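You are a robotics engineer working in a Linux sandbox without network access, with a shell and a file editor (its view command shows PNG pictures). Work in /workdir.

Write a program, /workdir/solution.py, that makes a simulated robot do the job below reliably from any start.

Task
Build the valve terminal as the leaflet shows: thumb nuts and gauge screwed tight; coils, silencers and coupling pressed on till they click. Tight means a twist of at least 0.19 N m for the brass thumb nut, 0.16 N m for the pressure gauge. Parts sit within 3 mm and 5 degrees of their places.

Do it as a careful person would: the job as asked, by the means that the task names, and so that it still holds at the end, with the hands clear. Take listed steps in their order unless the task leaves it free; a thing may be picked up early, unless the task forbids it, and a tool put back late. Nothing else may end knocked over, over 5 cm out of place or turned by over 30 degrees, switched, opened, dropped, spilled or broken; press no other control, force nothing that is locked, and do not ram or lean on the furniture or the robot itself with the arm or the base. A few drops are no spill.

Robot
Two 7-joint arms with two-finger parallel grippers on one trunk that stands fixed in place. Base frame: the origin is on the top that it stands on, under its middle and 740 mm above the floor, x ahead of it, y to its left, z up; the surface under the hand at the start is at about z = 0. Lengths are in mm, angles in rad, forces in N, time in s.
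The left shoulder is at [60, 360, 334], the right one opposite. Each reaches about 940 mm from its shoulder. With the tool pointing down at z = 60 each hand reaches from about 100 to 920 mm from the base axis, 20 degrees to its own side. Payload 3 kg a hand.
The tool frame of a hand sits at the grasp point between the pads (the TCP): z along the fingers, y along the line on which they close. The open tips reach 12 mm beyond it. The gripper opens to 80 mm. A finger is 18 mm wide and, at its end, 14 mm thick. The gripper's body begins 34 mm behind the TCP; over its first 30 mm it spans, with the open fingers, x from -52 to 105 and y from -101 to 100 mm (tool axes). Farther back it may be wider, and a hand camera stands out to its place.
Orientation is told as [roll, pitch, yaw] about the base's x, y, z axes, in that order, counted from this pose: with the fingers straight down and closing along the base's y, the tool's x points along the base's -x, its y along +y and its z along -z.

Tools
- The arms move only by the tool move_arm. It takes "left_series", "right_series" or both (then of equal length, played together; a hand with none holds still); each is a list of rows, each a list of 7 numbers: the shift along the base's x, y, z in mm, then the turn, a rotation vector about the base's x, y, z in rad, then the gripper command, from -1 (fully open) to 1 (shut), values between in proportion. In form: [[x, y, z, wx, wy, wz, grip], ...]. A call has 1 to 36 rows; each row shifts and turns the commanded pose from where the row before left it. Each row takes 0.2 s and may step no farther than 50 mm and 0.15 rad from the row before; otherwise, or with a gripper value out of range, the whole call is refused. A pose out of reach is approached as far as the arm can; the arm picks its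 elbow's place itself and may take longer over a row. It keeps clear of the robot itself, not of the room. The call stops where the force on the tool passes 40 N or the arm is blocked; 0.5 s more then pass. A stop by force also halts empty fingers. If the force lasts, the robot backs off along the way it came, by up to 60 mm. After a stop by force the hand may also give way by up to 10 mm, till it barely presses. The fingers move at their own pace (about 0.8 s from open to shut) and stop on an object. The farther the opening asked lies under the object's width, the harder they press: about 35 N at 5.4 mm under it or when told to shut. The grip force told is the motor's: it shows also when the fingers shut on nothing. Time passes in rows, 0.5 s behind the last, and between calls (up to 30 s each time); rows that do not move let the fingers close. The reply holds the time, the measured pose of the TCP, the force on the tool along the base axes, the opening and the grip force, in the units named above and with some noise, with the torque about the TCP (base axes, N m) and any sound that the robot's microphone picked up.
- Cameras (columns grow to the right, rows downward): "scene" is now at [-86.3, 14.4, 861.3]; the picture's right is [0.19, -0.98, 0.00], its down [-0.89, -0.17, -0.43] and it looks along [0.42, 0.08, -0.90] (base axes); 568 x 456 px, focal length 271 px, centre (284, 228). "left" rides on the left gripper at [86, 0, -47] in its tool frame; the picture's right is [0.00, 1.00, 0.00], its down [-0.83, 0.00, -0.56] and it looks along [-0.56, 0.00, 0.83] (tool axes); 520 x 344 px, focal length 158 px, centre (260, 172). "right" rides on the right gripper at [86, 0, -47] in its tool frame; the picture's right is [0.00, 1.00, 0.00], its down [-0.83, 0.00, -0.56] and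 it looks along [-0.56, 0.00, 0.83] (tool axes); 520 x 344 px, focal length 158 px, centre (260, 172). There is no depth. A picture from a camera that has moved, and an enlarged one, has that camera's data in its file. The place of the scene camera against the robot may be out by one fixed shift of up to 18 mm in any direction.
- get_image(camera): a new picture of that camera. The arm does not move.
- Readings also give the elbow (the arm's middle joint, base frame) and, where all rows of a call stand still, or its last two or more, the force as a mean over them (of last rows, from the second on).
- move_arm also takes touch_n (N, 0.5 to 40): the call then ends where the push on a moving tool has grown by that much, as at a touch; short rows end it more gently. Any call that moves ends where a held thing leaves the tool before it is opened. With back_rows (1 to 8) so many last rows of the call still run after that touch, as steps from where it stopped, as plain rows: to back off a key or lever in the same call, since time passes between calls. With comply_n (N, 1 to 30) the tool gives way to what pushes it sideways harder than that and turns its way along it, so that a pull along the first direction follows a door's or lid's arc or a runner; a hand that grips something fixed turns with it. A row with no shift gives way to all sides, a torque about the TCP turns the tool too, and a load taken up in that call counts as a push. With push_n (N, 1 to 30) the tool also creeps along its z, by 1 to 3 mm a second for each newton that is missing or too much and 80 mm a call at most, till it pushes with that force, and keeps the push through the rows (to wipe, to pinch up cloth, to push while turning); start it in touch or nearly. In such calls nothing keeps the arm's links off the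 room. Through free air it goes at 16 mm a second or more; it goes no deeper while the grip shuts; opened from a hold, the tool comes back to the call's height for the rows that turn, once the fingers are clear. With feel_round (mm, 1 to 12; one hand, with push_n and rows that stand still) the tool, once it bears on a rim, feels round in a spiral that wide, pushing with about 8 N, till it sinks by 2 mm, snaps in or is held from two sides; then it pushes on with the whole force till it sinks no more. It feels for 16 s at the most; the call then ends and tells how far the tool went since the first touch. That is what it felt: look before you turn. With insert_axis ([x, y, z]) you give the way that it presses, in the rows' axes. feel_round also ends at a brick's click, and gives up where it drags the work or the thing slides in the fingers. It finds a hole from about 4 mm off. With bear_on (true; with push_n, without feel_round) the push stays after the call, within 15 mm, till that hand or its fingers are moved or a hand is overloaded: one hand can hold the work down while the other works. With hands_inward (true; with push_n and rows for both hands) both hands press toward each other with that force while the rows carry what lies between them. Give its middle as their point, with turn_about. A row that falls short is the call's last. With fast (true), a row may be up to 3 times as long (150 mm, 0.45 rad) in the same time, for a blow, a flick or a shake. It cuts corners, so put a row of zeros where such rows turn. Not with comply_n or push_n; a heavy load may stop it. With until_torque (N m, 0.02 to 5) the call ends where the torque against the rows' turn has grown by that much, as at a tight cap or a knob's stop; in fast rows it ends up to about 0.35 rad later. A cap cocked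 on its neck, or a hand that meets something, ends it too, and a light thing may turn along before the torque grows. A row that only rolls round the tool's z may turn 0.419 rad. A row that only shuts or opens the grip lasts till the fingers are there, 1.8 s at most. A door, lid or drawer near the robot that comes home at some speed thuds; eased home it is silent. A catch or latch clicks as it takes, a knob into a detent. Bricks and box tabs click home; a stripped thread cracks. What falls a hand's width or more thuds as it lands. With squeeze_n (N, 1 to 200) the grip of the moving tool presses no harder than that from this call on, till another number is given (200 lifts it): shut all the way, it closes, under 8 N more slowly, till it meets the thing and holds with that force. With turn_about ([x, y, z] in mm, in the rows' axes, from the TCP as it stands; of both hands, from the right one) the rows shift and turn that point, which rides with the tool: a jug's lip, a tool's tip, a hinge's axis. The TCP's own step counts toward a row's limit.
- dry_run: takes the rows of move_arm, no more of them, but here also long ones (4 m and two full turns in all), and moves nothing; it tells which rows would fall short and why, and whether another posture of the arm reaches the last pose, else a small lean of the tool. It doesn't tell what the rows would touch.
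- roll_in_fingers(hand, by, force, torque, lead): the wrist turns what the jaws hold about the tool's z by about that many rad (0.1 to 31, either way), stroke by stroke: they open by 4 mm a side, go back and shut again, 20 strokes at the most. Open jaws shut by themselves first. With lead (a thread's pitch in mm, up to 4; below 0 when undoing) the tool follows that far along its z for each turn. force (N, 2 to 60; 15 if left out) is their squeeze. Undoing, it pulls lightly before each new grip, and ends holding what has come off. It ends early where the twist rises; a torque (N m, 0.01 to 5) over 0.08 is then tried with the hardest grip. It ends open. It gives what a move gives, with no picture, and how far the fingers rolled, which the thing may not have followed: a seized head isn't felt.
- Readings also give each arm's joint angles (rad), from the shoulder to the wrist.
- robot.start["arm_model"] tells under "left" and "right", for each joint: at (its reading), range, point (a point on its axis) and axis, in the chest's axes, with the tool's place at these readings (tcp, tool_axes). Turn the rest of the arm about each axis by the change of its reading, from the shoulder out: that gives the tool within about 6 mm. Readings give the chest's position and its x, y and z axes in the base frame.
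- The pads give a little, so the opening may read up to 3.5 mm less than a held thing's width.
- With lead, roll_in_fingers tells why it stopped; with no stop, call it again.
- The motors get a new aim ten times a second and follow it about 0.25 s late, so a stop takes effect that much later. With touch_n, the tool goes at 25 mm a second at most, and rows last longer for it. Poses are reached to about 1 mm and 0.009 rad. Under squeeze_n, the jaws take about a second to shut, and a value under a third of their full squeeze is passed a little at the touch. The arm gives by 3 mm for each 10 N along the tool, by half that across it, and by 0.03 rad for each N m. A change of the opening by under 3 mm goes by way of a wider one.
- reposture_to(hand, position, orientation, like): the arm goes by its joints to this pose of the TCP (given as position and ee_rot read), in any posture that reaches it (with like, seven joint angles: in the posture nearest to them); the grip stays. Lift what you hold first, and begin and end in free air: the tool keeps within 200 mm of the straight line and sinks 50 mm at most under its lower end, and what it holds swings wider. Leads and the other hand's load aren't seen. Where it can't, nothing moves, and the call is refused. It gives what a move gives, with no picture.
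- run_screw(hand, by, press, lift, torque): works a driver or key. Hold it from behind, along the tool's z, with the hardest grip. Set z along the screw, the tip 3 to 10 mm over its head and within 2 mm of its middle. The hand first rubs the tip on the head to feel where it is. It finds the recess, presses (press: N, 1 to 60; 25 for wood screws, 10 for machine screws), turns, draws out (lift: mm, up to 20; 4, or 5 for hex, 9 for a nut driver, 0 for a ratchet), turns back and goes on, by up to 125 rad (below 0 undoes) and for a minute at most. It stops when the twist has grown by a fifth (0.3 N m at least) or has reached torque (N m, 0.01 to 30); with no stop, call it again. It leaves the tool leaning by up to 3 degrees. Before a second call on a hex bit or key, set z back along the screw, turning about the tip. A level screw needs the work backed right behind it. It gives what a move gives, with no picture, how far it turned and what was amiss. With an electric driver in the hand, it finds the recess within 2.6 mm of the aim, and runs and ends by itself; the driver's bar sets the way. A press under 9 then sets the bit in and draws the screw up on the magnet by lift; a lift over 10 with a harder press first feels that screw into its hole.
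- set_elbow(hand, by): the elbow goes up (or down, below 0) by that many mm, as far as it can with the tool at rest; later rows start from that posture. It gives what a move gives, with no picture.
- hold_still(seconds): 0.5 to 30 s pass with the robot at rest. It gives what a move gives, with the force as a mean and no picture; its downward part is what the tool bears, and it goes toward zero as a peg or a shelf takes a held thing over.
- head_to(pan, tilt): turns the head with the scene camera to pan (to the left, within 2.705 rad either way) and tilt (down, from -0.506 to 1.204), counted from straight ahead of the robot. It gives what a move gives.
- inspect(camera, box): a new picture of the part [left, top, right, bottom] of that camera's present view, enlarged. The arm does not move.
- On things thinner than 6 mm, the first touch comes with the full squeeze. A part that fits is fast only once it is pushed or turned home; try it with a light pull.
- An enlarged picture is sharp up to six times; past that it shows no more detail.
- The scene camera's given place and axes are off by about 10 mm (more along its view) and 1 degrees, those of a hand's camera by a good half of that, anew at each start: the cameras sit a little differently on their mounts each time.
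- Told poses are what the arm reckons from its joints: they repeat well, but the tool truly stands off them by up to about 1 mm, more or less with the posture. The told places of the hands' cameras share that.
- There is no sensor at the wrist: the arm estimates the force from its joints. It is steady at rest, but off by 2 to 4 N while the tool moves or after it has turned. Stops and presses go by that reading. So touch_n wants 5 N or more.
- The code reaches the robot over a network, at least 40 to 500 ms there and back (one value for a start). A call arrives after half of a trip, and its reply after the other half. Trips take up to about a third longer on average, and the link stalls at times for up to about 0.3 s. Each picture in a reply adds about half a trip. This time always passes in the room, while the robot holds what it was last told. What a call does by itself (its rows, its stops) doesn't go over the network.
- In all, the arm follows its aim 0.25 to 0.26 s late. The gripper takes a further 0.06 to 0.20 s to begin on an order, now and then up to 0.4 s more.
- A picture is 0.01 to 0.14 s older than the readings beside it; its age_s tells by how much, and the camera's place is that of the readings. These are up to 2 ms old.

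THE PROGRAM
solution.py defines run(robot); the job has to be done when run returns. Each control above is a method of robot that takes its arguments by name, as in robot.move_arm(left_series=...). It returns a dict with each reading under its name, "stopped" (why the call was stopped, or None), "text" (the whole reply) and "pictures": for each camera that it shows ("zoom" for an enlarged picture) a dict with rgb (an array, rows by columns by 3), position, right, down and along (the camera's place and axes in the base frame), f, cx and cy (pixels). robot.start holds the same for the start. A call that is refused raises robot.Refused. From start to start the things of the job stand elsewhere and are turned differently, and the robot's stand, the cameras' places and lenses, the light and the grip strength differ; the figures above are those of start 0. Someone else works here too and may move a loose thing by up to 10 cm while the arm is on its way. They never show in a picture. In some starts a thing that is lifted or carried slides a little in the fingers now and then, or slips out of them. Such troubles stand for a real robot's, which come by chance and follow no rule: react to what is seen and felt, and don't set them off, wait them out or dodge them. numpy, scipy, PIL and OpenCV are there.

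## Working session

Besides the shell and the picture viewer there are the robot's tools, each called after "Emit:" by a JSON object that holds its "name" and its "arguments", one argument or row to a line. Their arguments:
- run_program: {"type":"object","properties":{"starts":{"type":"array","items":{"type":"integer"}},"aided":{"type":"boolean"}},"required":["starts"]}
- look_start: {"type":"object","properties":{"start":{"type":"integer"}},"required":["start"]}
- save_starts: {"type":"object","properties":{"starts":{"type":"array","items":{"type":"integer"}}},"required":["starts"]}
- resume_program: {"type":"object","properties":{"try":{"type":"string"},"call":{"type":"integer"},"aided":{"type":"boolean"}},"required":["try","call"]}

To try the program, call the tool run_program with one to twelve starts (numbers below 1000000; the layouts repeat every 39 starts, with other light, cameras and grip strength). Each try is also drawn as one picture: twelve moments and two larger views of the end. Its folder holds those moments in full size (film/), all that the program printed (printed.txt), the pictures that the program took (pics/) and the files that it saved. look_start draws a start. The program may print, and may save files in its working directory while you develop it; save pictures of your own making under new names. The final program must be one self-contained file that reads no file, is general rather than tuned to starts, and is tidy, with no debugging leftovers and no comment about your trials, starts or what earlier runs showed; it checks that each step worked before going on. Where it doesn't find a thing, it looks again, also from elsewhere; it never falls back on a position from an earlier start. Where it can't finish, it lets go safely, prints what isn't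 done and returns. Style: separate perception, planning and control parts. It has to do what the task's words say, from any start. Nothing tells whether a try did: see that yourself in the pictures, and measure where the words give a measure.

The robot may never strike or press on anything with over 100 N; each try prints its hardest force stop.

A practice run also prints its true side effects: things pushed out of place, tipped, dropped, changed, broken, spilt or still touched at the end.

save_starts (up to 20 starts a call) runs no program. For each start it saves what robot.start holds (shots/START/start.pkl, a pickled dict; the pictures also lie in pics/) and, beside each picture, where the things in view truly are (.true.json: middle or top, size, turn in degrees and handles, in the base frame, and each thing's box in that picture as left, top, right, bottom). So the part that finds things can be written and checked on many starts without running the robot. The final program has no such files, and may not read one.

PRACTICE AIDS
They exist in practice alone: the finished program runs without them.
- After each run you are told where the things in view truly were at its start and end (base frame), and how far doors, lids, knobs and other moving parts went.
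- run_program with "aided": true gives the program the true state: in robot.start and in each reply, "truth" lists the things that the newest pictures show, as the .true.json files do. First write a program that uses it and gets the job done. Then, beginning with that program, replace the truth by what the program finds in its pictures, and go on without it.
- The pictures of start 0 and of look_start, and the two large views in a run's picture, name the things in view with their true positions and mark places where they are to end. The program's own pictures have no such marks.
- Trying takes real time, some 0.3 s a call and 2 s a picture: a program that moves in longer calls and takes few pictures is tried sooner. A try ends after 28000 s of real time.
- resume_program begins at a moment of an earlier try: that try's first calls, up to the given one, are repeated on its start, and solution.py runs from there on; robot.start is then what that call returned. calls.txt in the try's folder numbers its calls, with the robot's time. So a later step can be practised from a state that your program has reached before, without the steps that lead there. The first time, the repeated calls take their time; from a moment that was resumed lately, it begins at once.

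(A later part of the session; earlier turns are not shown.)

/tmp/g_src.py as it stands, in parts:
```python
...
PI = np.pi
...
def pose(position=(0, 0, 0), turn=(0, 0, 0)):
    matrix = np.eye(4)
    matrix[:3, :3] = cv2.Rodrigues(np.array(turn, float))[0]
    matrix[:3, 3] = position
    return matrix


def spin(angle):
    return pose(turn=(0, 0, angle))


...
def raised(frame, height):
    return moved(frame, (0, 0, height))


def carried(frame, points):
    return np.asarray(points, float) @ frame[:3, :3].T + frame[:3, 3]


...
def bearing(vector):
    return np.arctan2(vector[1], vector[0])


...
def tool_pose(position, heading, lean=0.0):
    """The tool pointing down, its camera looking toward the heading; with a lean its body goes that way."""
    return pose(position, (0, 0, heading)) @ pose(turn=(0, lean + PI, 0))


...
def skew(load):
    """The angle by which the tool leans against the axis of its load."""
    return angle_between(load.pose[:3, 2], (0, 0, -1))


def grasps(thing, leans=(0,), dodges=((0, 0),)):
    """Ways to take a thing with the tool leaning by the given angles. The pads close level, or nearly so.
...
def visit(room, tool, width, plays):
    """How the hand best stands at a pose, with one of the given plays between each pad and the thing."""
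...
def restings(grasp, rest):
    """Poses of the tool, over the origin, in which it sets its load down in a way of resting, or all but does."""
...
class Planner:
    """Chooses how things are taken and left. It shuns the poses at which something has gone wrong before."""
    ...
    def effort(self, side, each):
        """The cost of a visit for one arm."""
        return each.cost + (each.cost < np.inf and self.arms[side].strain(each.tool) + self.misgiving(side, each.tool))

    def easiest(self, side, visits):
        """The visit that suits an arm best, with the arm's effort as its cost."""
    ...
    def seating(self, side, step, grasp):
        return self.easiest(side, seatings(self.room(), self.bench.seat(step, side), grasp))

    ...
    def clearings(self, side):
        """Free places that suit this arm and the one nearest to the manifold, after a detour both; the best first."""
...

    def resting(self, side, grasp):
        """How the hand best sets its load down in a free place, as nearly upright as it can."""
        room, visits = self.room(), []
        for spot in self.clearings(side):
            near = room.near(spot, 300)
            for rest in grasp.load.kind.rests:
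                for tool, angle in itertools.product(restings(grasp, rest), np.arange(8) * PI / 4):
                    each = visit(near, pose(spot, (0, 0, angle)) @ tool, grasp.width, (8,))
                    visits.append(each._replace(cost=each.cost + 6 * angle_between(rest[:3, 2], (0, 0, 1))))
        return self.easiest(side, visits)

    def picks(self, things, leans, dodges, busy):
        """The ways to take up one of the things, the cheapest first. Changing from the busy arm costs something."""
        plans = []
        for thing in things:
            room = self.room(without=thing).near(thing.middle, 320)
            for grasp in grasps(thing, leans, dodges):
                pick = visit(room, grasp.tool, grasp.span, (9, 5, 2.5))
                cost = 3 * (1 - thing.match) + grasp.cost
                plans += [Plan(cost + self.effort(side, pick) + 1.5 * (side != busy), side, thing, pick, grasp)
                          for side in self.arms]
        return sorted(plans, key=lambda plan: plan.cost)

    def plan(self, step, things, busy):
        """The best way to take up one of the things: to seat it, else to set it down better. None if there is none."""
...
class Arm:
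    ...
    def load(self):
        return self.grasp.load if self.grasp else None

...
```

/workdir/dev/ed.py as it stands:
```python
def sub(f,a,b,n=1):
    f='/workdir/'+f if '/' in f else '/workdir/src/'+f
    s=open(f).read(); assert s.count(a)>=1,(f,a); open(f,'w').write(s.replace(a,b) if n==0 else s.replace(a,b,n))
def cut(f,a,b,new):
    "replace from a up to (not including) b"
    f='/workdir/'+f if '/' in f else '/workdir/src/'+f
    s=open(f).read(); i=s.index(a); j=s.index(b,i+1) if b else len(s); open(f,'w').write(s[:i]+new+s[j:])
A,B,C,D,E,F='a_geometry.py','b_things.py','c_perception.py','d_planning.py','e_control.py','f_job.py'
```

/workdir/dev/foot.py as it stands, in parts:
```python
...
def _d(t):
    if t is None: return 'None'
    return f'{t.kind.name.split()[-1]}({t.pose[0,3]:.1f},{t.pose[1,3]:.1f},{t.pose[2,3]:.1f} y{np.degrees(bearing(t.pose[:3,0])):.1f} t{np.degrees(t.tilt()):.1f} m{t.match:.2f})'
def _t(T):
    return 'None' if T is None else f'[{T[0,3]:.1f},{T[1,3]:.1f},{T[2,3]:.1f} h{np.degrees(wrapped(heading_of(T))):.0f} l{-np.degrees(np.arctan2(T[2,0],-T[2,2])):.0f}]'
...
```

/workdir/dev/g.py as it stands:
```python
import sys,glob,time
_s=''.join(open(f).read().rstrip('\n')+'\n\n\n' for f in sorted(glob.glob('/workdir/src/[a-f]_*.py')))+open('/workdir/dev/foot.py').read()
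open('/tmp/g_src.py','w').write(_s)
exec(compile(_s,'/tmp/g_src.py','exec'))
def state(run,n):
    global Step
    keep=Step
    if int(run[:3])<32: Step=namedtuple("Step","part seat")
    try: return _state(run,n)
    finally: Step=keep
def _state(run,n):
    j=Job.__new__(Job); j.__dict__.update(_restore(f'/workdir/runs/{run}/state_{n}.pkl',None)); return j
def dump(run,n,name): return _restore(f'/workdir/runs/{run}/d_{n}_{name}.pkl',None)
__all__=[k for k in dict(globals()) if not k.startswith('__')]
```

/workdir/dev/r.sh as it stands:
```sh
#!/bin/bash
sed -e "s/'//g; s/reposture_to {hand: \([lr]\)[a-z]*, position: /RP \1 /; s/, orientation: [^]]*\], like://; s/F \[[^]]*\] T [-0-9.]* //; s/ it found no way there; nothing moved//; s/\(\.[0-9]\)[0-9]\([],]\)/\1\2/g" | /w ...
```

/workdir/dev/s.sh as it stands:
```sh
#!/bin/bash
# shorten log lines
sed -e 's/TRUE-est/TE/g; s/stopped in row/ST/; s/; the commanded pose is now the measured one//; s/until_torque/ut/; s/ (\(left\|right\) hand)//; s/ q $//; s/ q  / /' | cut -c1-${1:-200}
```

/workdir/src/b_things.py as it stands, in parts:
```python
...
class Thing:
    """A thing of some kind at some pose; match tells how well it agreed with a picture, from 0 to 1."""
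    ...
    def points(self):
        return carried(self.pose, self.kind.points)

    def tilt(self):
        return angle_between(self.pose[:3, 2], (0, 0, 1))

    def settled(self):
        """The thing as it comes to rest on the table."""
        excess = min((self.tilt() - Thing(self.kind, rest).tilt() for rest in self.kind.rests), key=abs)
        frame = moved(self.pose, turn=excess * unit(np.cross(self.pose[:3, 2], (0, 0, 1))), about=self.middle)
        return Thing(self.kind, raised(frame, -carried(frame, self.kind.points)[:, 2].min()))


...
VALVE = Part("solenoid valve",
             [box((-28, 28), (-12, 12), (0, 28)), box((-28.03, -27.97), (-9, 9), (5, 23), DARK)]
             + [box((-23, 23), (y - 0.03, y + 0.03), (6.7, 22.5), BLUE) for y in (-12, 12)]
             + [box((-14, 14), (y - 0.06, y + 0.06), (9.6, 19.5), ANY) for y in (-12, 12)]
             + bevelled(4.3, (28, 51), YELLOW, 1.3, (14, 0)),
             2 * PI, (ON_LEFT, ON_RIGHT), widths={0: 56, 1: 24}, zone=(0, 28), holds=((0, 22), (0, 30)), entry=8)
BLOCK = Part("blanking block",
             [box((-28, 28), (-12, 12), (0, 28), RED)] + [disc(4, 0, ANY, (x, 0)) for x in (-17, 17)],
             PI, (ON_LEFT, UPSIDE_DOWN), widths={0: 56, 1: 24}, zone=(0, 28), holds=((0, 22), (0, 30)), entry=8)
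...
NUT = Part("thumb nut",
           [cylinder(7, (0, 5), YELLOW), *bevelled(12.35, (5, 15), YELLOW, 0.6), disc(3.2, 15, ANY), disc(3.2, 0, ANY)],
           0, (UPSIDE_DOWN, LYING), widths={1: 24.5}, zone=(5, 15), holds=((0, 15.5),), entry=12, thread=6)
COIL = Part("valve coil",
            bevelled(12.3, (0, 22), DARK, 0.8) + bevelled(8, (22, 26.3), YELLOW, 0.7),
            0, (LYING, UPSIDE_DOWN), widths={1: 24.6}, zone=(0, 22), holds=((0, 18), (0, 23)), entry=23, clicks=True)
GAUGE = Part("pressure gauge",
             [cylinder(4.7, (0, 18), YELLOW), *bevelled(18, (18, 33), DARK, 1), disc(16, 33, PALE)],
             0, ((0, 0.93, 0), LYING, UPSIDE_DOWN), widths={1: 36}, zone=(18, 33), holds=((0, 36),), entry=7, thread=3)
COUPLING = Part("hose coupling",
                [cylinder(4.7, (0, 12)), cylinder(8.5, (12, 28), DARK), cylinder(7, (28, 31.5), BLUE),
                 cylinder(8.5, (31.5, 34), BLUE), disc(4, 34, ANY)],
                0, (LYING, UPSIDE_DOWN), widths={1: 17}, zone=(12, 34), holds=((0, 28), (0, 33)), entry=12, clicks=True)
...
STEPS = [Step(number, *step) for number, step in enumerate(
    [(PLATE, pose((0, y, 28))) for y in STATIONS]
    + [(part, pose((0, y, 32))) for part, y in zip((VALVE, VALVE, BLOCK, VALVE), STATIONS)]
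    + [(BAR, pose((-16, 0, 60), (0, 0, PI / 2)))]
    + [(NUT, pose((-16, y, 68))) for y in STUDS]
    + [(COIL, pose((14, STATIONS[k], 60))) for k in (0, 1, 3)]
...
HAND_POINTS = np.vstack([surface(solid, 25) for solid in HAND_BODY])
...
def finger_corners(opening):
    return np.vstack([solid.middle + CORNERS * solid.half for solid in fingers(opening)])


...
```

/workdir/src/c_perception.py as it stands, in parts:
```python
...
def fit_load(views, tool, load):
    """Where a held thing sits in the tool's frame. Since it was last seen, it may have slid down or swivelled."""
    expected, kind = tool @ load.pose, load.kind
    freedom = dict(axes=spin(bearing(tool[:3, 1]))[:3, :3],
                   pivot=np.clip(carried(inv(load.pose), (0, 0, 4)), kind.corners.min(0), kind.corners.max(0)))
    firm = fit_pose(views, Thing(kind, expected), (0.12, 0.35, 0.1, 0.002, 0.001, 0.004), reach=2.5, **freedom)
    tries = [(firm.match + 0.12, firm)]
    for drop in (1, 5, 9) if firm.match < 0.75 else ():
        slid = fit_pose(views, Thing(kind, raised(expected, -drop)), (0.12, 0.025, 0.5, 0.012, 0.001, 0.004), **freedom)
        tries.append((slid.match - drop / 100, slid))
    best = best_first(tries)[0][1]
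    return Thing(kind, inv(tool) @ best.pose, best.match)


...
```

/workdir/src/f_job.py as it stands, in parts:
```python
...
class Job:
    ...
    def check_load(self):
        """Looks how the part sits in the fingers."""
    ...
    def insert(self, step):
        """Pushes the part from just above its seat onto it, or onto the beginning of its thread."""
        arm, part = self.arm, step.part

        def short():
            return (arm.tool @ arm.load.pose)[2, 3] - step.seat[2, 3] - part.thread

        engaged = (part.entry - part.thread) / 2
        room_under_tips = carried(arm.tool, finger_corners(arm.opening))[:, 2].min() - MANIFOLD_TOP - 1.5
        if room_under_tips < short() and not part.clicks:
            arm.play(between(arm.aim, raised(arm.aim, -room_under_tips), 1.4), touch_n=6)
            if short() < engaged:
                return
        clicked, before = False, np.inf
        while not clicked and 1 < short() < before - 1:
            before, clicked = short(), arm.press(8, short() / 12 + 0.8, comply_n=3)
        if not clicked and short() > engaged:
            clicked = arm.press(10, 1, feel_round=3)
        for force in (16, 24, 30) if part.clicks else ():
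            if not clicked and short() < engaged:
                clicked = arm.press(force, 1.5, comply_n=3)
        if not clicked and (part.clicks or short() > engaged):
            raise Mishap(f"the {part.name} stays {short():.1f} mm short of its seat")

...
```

```bash
cd /workdir; sed -n '720,935p' runs/032_start57/out.txt | grep -E '^(==|plan|fit_load|trying|fit\[|fit_seat|drag)|left the tool|push_n' | grep -v '^trying again: the .* arm was' | awk '!(/^plan|^fit\[/ && $1==p){print} {p=$1}' | dev/r.sh 215
```

```text
plan: pressure gauge of 1: right cost 2.5 gauge(168.5,132.4,-0.0 y114.5 t0.0 m0.80) [168.5,132.4,36.0 h75 l0] w36 o54.0 c0.0 
fit[fetch]: gauge(168.5,132.4,-0.0 y114.5 t0.0 m0.80) -> gauge(168.4,131.8,-0.0 y123.2 t0.0 m0.84)  TE [0.6 1.2 0.5] y-141.0 t0
  #582 t1138  {right: 5} [168.4, 132.2, 137.9] [0.002, 0.002, 1.309] o 0.0 ST 5: the held thing left the tool
plan: pressure gauge of 1: right cost 22.7 gauge(165.0,132.2,18.0 y-39.2 t90.0 m0.71) [144.8,149.2,20.9 h140 l-17] w36 o54.0 c0.0 cpu24.5
fit[fetch]: gauge(164.8,132.7,18.0 y-39.5 t90.0 m0.77) -> gauge(165.1,132.3,18.0 y-40.7 t90.0 m0.75)  TE [-0.6  0.9  0. ] y-130.0 t94
fit_load: gauge(24.7,0.0,10.7 y180.0 t107.0 m1.00) -> gauge(24.7,-0.1,10.7 y180.0 t107.0 m0.41) TE [0.9 0.5 1. ] y125.0 t56 
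  #610 t1228  {right: 6, push_n: 6} [545.9, -140.5, 22.2] [-0.007, -0.346, 0.787] o 34.9
plan: pressure gauge of 1: right cost 4.1 gauge(532.2,-154.5,3.8 y44.5 t53.3 m1.00) [546.6,-139.9,22.0 h-135 l0] w36 o54.0 c0.0 
fit[fetch]: gauge(531.8,-157.3,3.7 y38.6 t53.3 m1.00) -> gauge(530.4,-155.6,3.6 y33.1 t53.3 m1.00)  TE [ 0.6  0.2 -0.5] y124.0 t52
  #624 t1256 RP r [345.0, 42.4, 155.8] [2.1, 0.3, -1.0, 2.3, -0.3, 0.7, -0.4]} [344.9, 42.3, 156.1] [-0.378, 0.4, 1.724] o 0.0 q [2.1, 0.4, -1.0, 2.4, -0.4, 0.7, -0.4] stopped: the held thing left the tool
plan: pressure gauge of 1: right cost 37.4 gauge(450.5,-41.2,33.0 y33.5 t180.0 m0.73) [455.3,-42.4,20.6 h-15 l-56] w36 o54.0 c0.0 cpu14.0
fit[fetch]: gauge(450.6,-41.2,33.0 y-97.3 t180.0 m0.63) -> gauge(450.6,-41.2,33.0 y-90.7 t180.0 m0.62)  TE [-0.6  1.2  0.5] y174.0 t180
fit_load: gauge(13.0,0.0,-2.9 y-0.0 t56.1 m1.00) -> gauge(13.5,-0.1,-2.2 y-0.0 t56.1 m0.52) TE [0.4 1.1 1.1] y5.0 t90 
  #647 t1325  {right: 6, push_n: 6} [492.2, -52.5, 22.9] [-0.002, -0.595, 1.571] o 34.4
plan: pressure gauge of 1: right cost 43.8 gauge(492.3,-64.9,18.0 y-0.1 t90.0 m1.00) [491.8,-39.4,26.9 h90 l0] w36 o54.0 c0.0 cpu23.4
fit[fetch]: gauge(489.5,-65.6,18.0 y-1.5 t90.0 m0.76) -> gauge(490.0,-64.7,18.0 y-17.6 t90.0 m0.89)  TE [-0.1  0.2  0. ] y0.0 t90
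fit_load: gauge(-24.0,0.0,-5.4 y0.0 t72.6 m1.00) -> gauge(-24.0,-0.1,-5.3 y-0.0 t72.6 m0.55) TE [-0.4  0.   1. ] y165.0 t54 
  #673 t1414  {right: 6, push_n: 6} [438.6, -192.9, 19.1] [-0.007, 0.944, -0.012] o 34.9
plan: pressure gauge of 1: right cost 5.4 gauge(457.0,-193.2,3.8 y-0.1 t53.3 m1.00) [436.6,-193.0,22.0 h-1 l0] w36 o54.0 c0.0 
fit[fetch]: gauge(457.3,-193.7,3.7 y0.4 t53.3 m0.99) -> gauge(457.0,-196.1,3.7 y-6.0 t53.3 m1.00)  TE [ 0.2  1.6 -0.5] y165.0 t52
fit_load: gauge(-20.3,0.0,16.8 y-180.0 t126.8 m1.00) -> gauge(-19.6,0.0,17.7 y180.0 t126.8 m0.29) TE [ 2.1 -0.  -2.8] y13.0 t1 
  #693 t1448  {right: 8, push_n: 8, comply_n: 3} [283.9, 69.1, 56.2] [-0.003, 0.927, -2.751] o 34.9
  #694 t1450  {right: 7, push_n: 8, comply_n: 3} [283.5, 68.9, 55.7] [-0.003, 0.927, -2.751] o 34.9
  #695 t1456  {right: 6, push_n: 10, feel_round: 3} [283.0, 68.6, 53.2] [-0.005, 0.929, -2.751] o 34.9 the right tool went since the first touch: [-0.5, -0.2, -2.2] ST 6: it sank and bears again, or is held from two
trying again: the pressure gauge stays 2.9 mm short of its seat
fit_load: gauge(-20.3,0.0,16.8 y-180.0 t126.8 m1.00) -> gauge(-19.3,-0.1,18.1 y-180.0 t126.8 m0.24) TE [ 1.2 -0.9 -3. ] y-32.0 t0 
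  #702 t1467  {right: 8, push_n: 8, comply_n: 3} [286.0, 70.0, 58.3] [0.005, 0.9, 2.753] o 34.9
  #703 t1474  {right: 6, push_n: 10, feel_round: 3} [283.1, 71.5, 53.9] [0.003, 0.9, 2.758] o 34.9 the right tool went since the first touch: [-2.9, 1.4, -4.1] ST 6: it sank and bears again, or is held from two side
trying again: the pressure gauge stays 3.6 mm short of its seat
fit_load: gauge(-20.3,0.0,16.8 y-180.0 t126.8 m1.00) -> gauge(-19.7,-0.1,17.5 y-180.0 t126.8 m0.38) TE [-1.  -0.4 -7.2] y170.0 t1 
fit_load: gauge(-19.7,-0.1,17.5 y-180.0 t126.8 m0.38) -> gauge(-19.5,-0.1,17.9 y-180.0 t126.8 m0.37) TE [-0.9  0.2 -7.5] y170.0 t1 
fit_load: gauge(-19.5,-0.1,17.9 y-180.0 t126.8 m0.37) -> gauge(-24.8,-0.2,21.9 y-180.0 t126.8 m0.98) TE [-0.3  0.7 -1.2] y125.0 t1 
fit_load: gauge(-24.8,-0.2,21.9 y-180.0 t126.8 m0.98) -> gauge(-26.3,-0.3,23.2 y-180.0 t127.1 m1.00) TE [-0.6 -0.1  0.4] y124.0 t1 
  #729 t1512  {right: 6, push_n: 6} [544.0, -146.4, 34.8] [0.005, 0.925, -0.7] o 34.6
plan: pressure gauge of 1: left cost 2.4 gauge(541.9,-144.7,0.0 y-44.9 t0.0 m1.00) [541.9,-144.7,36.0 h-45 l0] w36 o54.0 c0.0 
```

```bash
cd /workdir/dev && export OMP_NUM_THREADS=1 OPENBLAS_NUM_THREADS=1 && cat > e1.py <<'EOF'
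from ed import *
sub(C,"for drop in (1, 5, 9) if","for drop in (1, 3, 5, 7, 9) if")
sub(F,'''        if not clicked and (part.clicks or short() > engaged):
''','''        if not clicked and short() > engaged:
            self.check_load()
        if not clicked and (part.clicks or short() > engaged):
''')
cut(D,"    def resting(self, side, grasp):","    def picks(",'''    def righting(self, side, room, thing):
        """The cost of taking a thing that is not upright from the side to which its top points."""
        tool = tool_pose((*thing.middle[:2], 30), bearing(thing.pose[:3, 2]), 1.0)
        return 6 * thing.tilt() + (thing.tilt() > 1.2 and min(self.effort(side, visit(room, tool, 56, (9,))), 10))

    def resting(self, side, grasp):
        """How the hand best sets its load down in a free place, as nearly upright as it can."""
        room, part, visits = self.room(), grasp.load.kind, []
        ways = [tool for rest in part.rests for tool in restings(grasp, rest)]
        for spot in self.clearings(side):
            near = room.near(spot, 300)
            for tool, angle in itertools.product(ways, np.arange(8) * PI / 4):
                each = visit(near, pose(spot, (0, 0, angle)) @ tool, grasp.width, (8,))
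                if each.cost < np.inf:
                    left = Thing(part, each.tool @ grasp.load.pose)
                    visits.append(each._replace(cost=each.cost + self.righting(side, near, left.settled())))
        return self.easiest(side, visits)

''')
EOF
python e1.py; cat > t72.py <<'EOF'
from g import *
import time
J=state('032_start52',226); P=J.planner
J.bench.loose=[t for t in J.bench.loose if not (t.kind is VALVE and t.tilt()<.3)]
def chain(t,step):
    P.detours=[]
    for k in range(5):
        t0=time.process_time(); p=P.plan(step,[t],'left')
        if not p: break
        J.bench.loose.remove(t)
        if P.seating(p.side,step,p.grasp).tool is not None: print('seated'); break
        r=P.resting(p.side,p.grasp); t=Thing(t.kind,r.tool@p.grasp.load.pose).settled(); J.bench.loose.append(t); P.detours.append(t.kind)
        print('  rest',_t(r.tool),_d(t),round(r.cost,1))
chain([t for t in J.bench.loose if t.kind is VALVE][0],STEPS[5])
J=state('032_start51',342); P=J.planner
for k,r,s in ((NUT,1,10),(COIL,2,11),(GAUGE,3,14)):
    t=Thing(k,pose((224,-503,0))@k.rests[r]); J.bench.loose.append(t); chain(t,STEPS[s])
EOF
python t72.py
```

```text
plan: solenoid valve of 1: left cost 23.1 valve(441.8,99.9,12.0 y37.9 t90.0 m0.89) [451.0,88.1,15.3 h-52 l-17] w56 o74.0 c0.0 cpu16.1
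  rest [406.4,212.2,15.6 h-0 l-17] valve(391.5,212.2,12.0 y90.0 t90.0 m1.00) 9.8
plan: solenoid valve of 1: left cost 21.2 valve(391.5,212.2,12.0 y90.0 t90.0 m1.00) [410.7,212.2,25.2 h0 l-60] w56 o74.0 c0.0 cpu5.3
  rest [503.4,212.4,19.5 h-180 l30] valve(490.2,212.4,0.0 y-90.0 t0.0 m1.00) 0.3
plan: solenoid valve of 1: left cost 0.4 valve(490.2,212.4,0.0 y-90.0 t0.0 m1.00) [490.2,212.4,22.0 h-180 l0] w56 o74.0 c0.0 
seated
plan: thumb nut of 1: right cost 42.0 nut(224.0,-503.0,15.0 y180.0 t180.0 m1.00) [225.7,-503.0,16.2 h0 l-34] w24.5 o42.5 c0.0 cpu28.2
  rest [418.6,-566.7,16.5 h-45 l-34] nut(417.4,-565.5,15.0 y135.0 t180.0 m1.00) 19.0
plan: thumb nut of 1: right cost 48.6 nut(417.4,-565.5,15.0 y135.0 t180.0 m1.00) [418.2,-566.0,15.3 h-30 l-17] w24.5 o42.5 c0.0 cpu11.6
  rest [417.9,15.6,15.6 h-45 l-17] nut(417.2,16.2,15.0 y135.0 t180.0 m1.00) 19.7
plan: thumb nut of 1: left cost 55.5 nut(417.2,16.2,15.0 y135.0 t180.0 m1.00) [417.9,15.6,15.3 h-45 l-17] w24.5 o42.5 c0.0 cpu17.6
  rest [417.8,88.3,15.6 h-45 l-17] nut(417.2,88.9,15.0 y135.0 t180.0 m1.00) 19.0
plan: thumb nut of 1: left cost 64.6 nut(417.2,88.9,15.0 y135.0 t180.0 m1.00) [419.0,87.9,16.1 h-30 l-45] w24.5 o42.5 c0.0 cpu15.3
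  rest [418.7,87.4,16.4 h-45 l-45] nut(417.2,88.9,15.0 y135.0 t180.0 m1.00) 19.0
plan: thumb nut of 1: left cost 73.6 nut(417.2,88.9,15.0 y135.0 t180.0 m1.00) [418.7,88.1,16.2 h-30 l-34] w24.5 o42.5 c0.0 cpu13.7
  rest [418.4,87.7,16.5 h-45 l-34] nut(417.2,88.9,15.0 y135.0 t180.0 m1.00) 19.0
plan: valve coil of 1: right cost 34.6 coil(224.0,-503.0,26.3 y180.0 t180.0 m1.00) [219.5,-505.6,25.2 h-150 l-60] w24.6 o42.6 c2.0 cpu42.8
  rest [417.4,-553.5,17.8 h-90 l30] coil(417.4,-552.4,12.3 y-90.0 t90.0 m1.00) 10.7
plan: valve coil of 1: right cost 11.8 coil(417.4,-552.4,12.3 y-90.0 t90.0 m1.00) [417.4,-568.0,16.1 h-90 l-50] w24.6 o42.6 c0.0 cpu5.5
seated
plan: pressure gauge of 1: right cost 40.2 gauge(224.0,-503.0,33.0 y180.0 t180.0 m1.00) [230.7,-503.0,16.1 h-180 l30] w36 o54.0 c0.4 cpu13.4
  rest [417.4,-565.1,25.8 h-90 l-60] gauge(417.4,-582.0,18.0 y-142.8 t90.0 m1.00) 10.7
plan: pressure gauge of 1: right cost 10.6 gauge(417.4,-582.0,18.0 y-142.8 t90.0 m1.00) [417.4,-551.9,21.8 h90 l-50] w36 o54.0 c0.1 cpu11.6
seated
```

```bash
cd /workdir/dev && export OMP_NUM_THREADS=1 OPENBLAS_NUM_THREADS=1 && cat > t73.py <<'EOF'
from g import *
def lifts(grasp,rest):
    load, hand = grasp.load, np.vstack([HAND_POINTS, finger_corners(grasp.width)]); out=[]
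    for twist in (0, PI):
        exact = rest @ spin(twist) @ inv(load.pose); lean = np.arctan2(exact[2, 0], -exact[2, 2])
        if abs(exact[2,1])>.1 or abs(lean)>1.4: continue
        for short in (0, 0.07, 0.14, 0.21):
            tool = exact @ pose(turn=(0, np.sign(lean) * short, 0))
            tool = raised(tool, 0.3 - carried(tool, load.points())[:, 2].min())
            out.append(round(float(max(1 - carried(tool, hand)[:, 2].min(), 3 - carried(tool, HAND_POINTS)[:, 2].min(), 0)),1))
    return out
for k,a,b in ((NUT,1,2),(NUT,2,0),(BLOCK,2,1),(COUPLING,2,1)):
    t=Thing(k,k.rests[a]); seen=set()
    for g in grasps(t,Planner.LEANS):
        key=_t(g.tool).split(',')[2].split()[0],_t(g.tool).split()[-1]
        if key not in seen and lifts(g,k.rests[b]) and min(lifts(g,k.rests[b]))<12: seen.add(key); print(k.name,a,key,round(g.cost,1),round(skew(g.load),2),lifts(g,k.rests[b]))
EOF
python t73.py
```

```text
thumb nut 1 ('16.1', 'l30]') 1.6 2.62 [11.6, 16.6, 21.4, 26.2]
thumb nut 1 ('20.6', 'l-56]') 6.4 2.16 [4.2, 12.4, 20.4, 28.4]
thumb nut 2 ('20.6', 'l-56]') 4.1 0.59 [6.6, 14.0, 21.4, 28.7, 6.6, 14.0, 21.4, 28.7]
thumb nut 2 ('23.4', 'l-56]') 6.9 0.59 [6.6, 14.2, 21.8, 29.3, 6.6, 14.2, 21.8, 29.3]
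thumb nut 2 ('27.9', 'l-60]') 10.0 0.52 [0.4, 7.0, 15.0, 23.0, 0.4, 7.0, 15.0, 23.0]
blanking block 2 ('20.6', 'l-56]') 1.0 2.16 [4.6, 11.4, 18.2, 25.0]
blanking block 2 ('26.6', 'l-56]') 3.0 2.16 [4.6, 11.9, 19.1, 26.2]
blanking block 2 ('25.2', 'l-60]') 1.1 2.09 [0.0, 4.2, 11.5, 18.7]
blanking block 2 ('31.2', 'l-60]') 3.1 2.09 [0.0, 4.6, 12.3, 19.9]
hose coupling 2 ('20.6', 'l-56]') 1.3 2.16 [8.1, 15.4, 22.5, 29.6]
hose coupling 2 ('26.6', 'l-56]') 3.3 2.16 [8.1, 15.8, 23.4, 30.9]
hose coupling 2 ('25.2', 'l-60]') 1.4 2.09 [1.9, 8.1, 15.8, 23.4]
```

```bash
cd /workdir/dev && export OMP_NUM_THREADS=1 OPENBLAS_NUM_THREADS=1 && cat > e1.py <<'EOF'
from ed import *
sub(D,"pose(turn=(0, np.sign(lean) * short, 0))","pose(turn=(0, -np.sign(lean) * short, 0))")
cut(D,"    def righting(self","    def resting(self",'''    def righting(self, side, room, thing):
        """The cost of leaving a thing other than upright: it tips over, or has to be taken again from its top."""
        rest = thing.settled()
        tool = tool_pose((*rest.middle[:2], 30), bearing(rest.pose[:3, 2]), 1.0)
        return (25 * abs(rest.tilt() - thing.tilt()) + 6 * rest.tilt()
                + (rest.tilt() > 1.2 and min(self.effort(side, visit(room, tool, 56, (9,))), 10)))

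''')
sub(D,"self.righting(side, near, left.settled())","self.righting(side, near, left)")
EOF
python e1.py; sed -i 's/^chain(\[t for.*$//; s/((NUT,1,10),(COIL,2,11),(GAUGE,3,14))/((NUT,1,10),(BLOCK,2,6))/' t72.py; python t72.py
```

```text
plan: thumb nut of 1: right cost 37.6 nut(224.0,-503.0,15.0 y180.0 t180.0 m1.00) [225.5,-503.0,16.1 h-180 l30] w24.5 o42.5 c0.0 cpu27.8
  rest [423.1,83.1,16.5 h-45 l-52] nut(422.5,83.6,12.3 y-62.6 t90.0 m1.00) 14.1
plan: thumb nut of 1: right cost 9.7 nut(422.5,83.6,12.3 y-62.6 t90.0 m1.00) [414.2,91.9,16.2 h135 l-34] w24.5 o42.5 c0.0 cpu9.4
seated
plan: blanking block of 1: right cost 38.7 block(224.0,-503.0,28.0 y180.0 t180.0 m1.00) [224.0,-508.2,31.2 h-90 l-60] w56 o74.0 c5.6 cpu13.2
  rest [417.4,-548.3,17.5 h-90 l30] block(417.4,-551.5,12.0 y180.0 t90.0 m1.00) 10.6
plan: blanking block of 1: right cost 22.8 block(417.4,-551.5,12.0 y180.0 t90.0 m1.00) [417.4,-570.7,25.2 h-90 l-60] w56 o74.0 c0.0 cpu17.0
  rest [417.2,148.4,19.5 h90 l30] block(417.2,161.6,0.0 y-0.0 t0.0 m1.00) 0.2
plan: blanking block of 1: left cost 2.0 block(417.2,161.6,0.0 y-0.0 t0.0 m1.00) [417.2,161.6,22.0 h-90 l0] w56 o74.0 c0.0 cpu1.2
seated
```

```bash
cd /workdir && export OMP_NUM_THREADS=1 OPENBLAS_NUM_THREADS=1 && python build.py dev && python -c "import solution" && wc -l solution.py src/*.py && ls runs | tail -5 && cat dev/sum.sh && cat build.py
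```

```text
2330 lines
  2330 solution.py
   179 src/a_geometry.py
   165 src/b_things.py
   543 src/c_perception.py
   696 src/d_planning.py
   222 src/e_control.py
   418 src/f_job.py
  4553 total
032_start57
032_start82
033_start40
034_start41
035_start40
#!/bin/bash
# sum.sh RUN : mishaps and force stops per start
for f in /workdir/runs/$1*/out.txt; do echo "--- $(basename $(dirname $f)) $(tail -1 $f | cut -c1-60) refused $(grep -c REFUSED $f)"
awk '/^==/{s=$3} /^trying again|^giving up|Error|leant on/{sub(/trying again: (the )?/,""); if (/leant on/) $0="LEANT"; print "  " NR " s" s " " substr($0,1,80)} /passed its limit/&&/^  #/{print "  " NR " s" s " FORCE STOP"}' $f | uniq -f1 | head -${2:-12}; done
"""build.py final | dev [run call] [experiment file]"""
import sys,glob
s=''.join(open(f).read().rstrip('\n')+'\n\n\n' for f in sorted(glob.glob('/workdir/src/[a-f]_*.py'))).rstrip('\n')+'\n'
a=sys.argv[1:]
if a[0]=='dev':
    s+=open('/workdir/dev/foot.py').read()+f'RESUME={(a[1],int(a[2])) if len(a)>2 else None}\n'
    if a[-1].endswith('.py'): s+=open(a[-1]).read()
compile(s,'solution.py','exec')
open('/workdir/solution.py','w').write(s); print(len(s.splitlines()),'lines')
```

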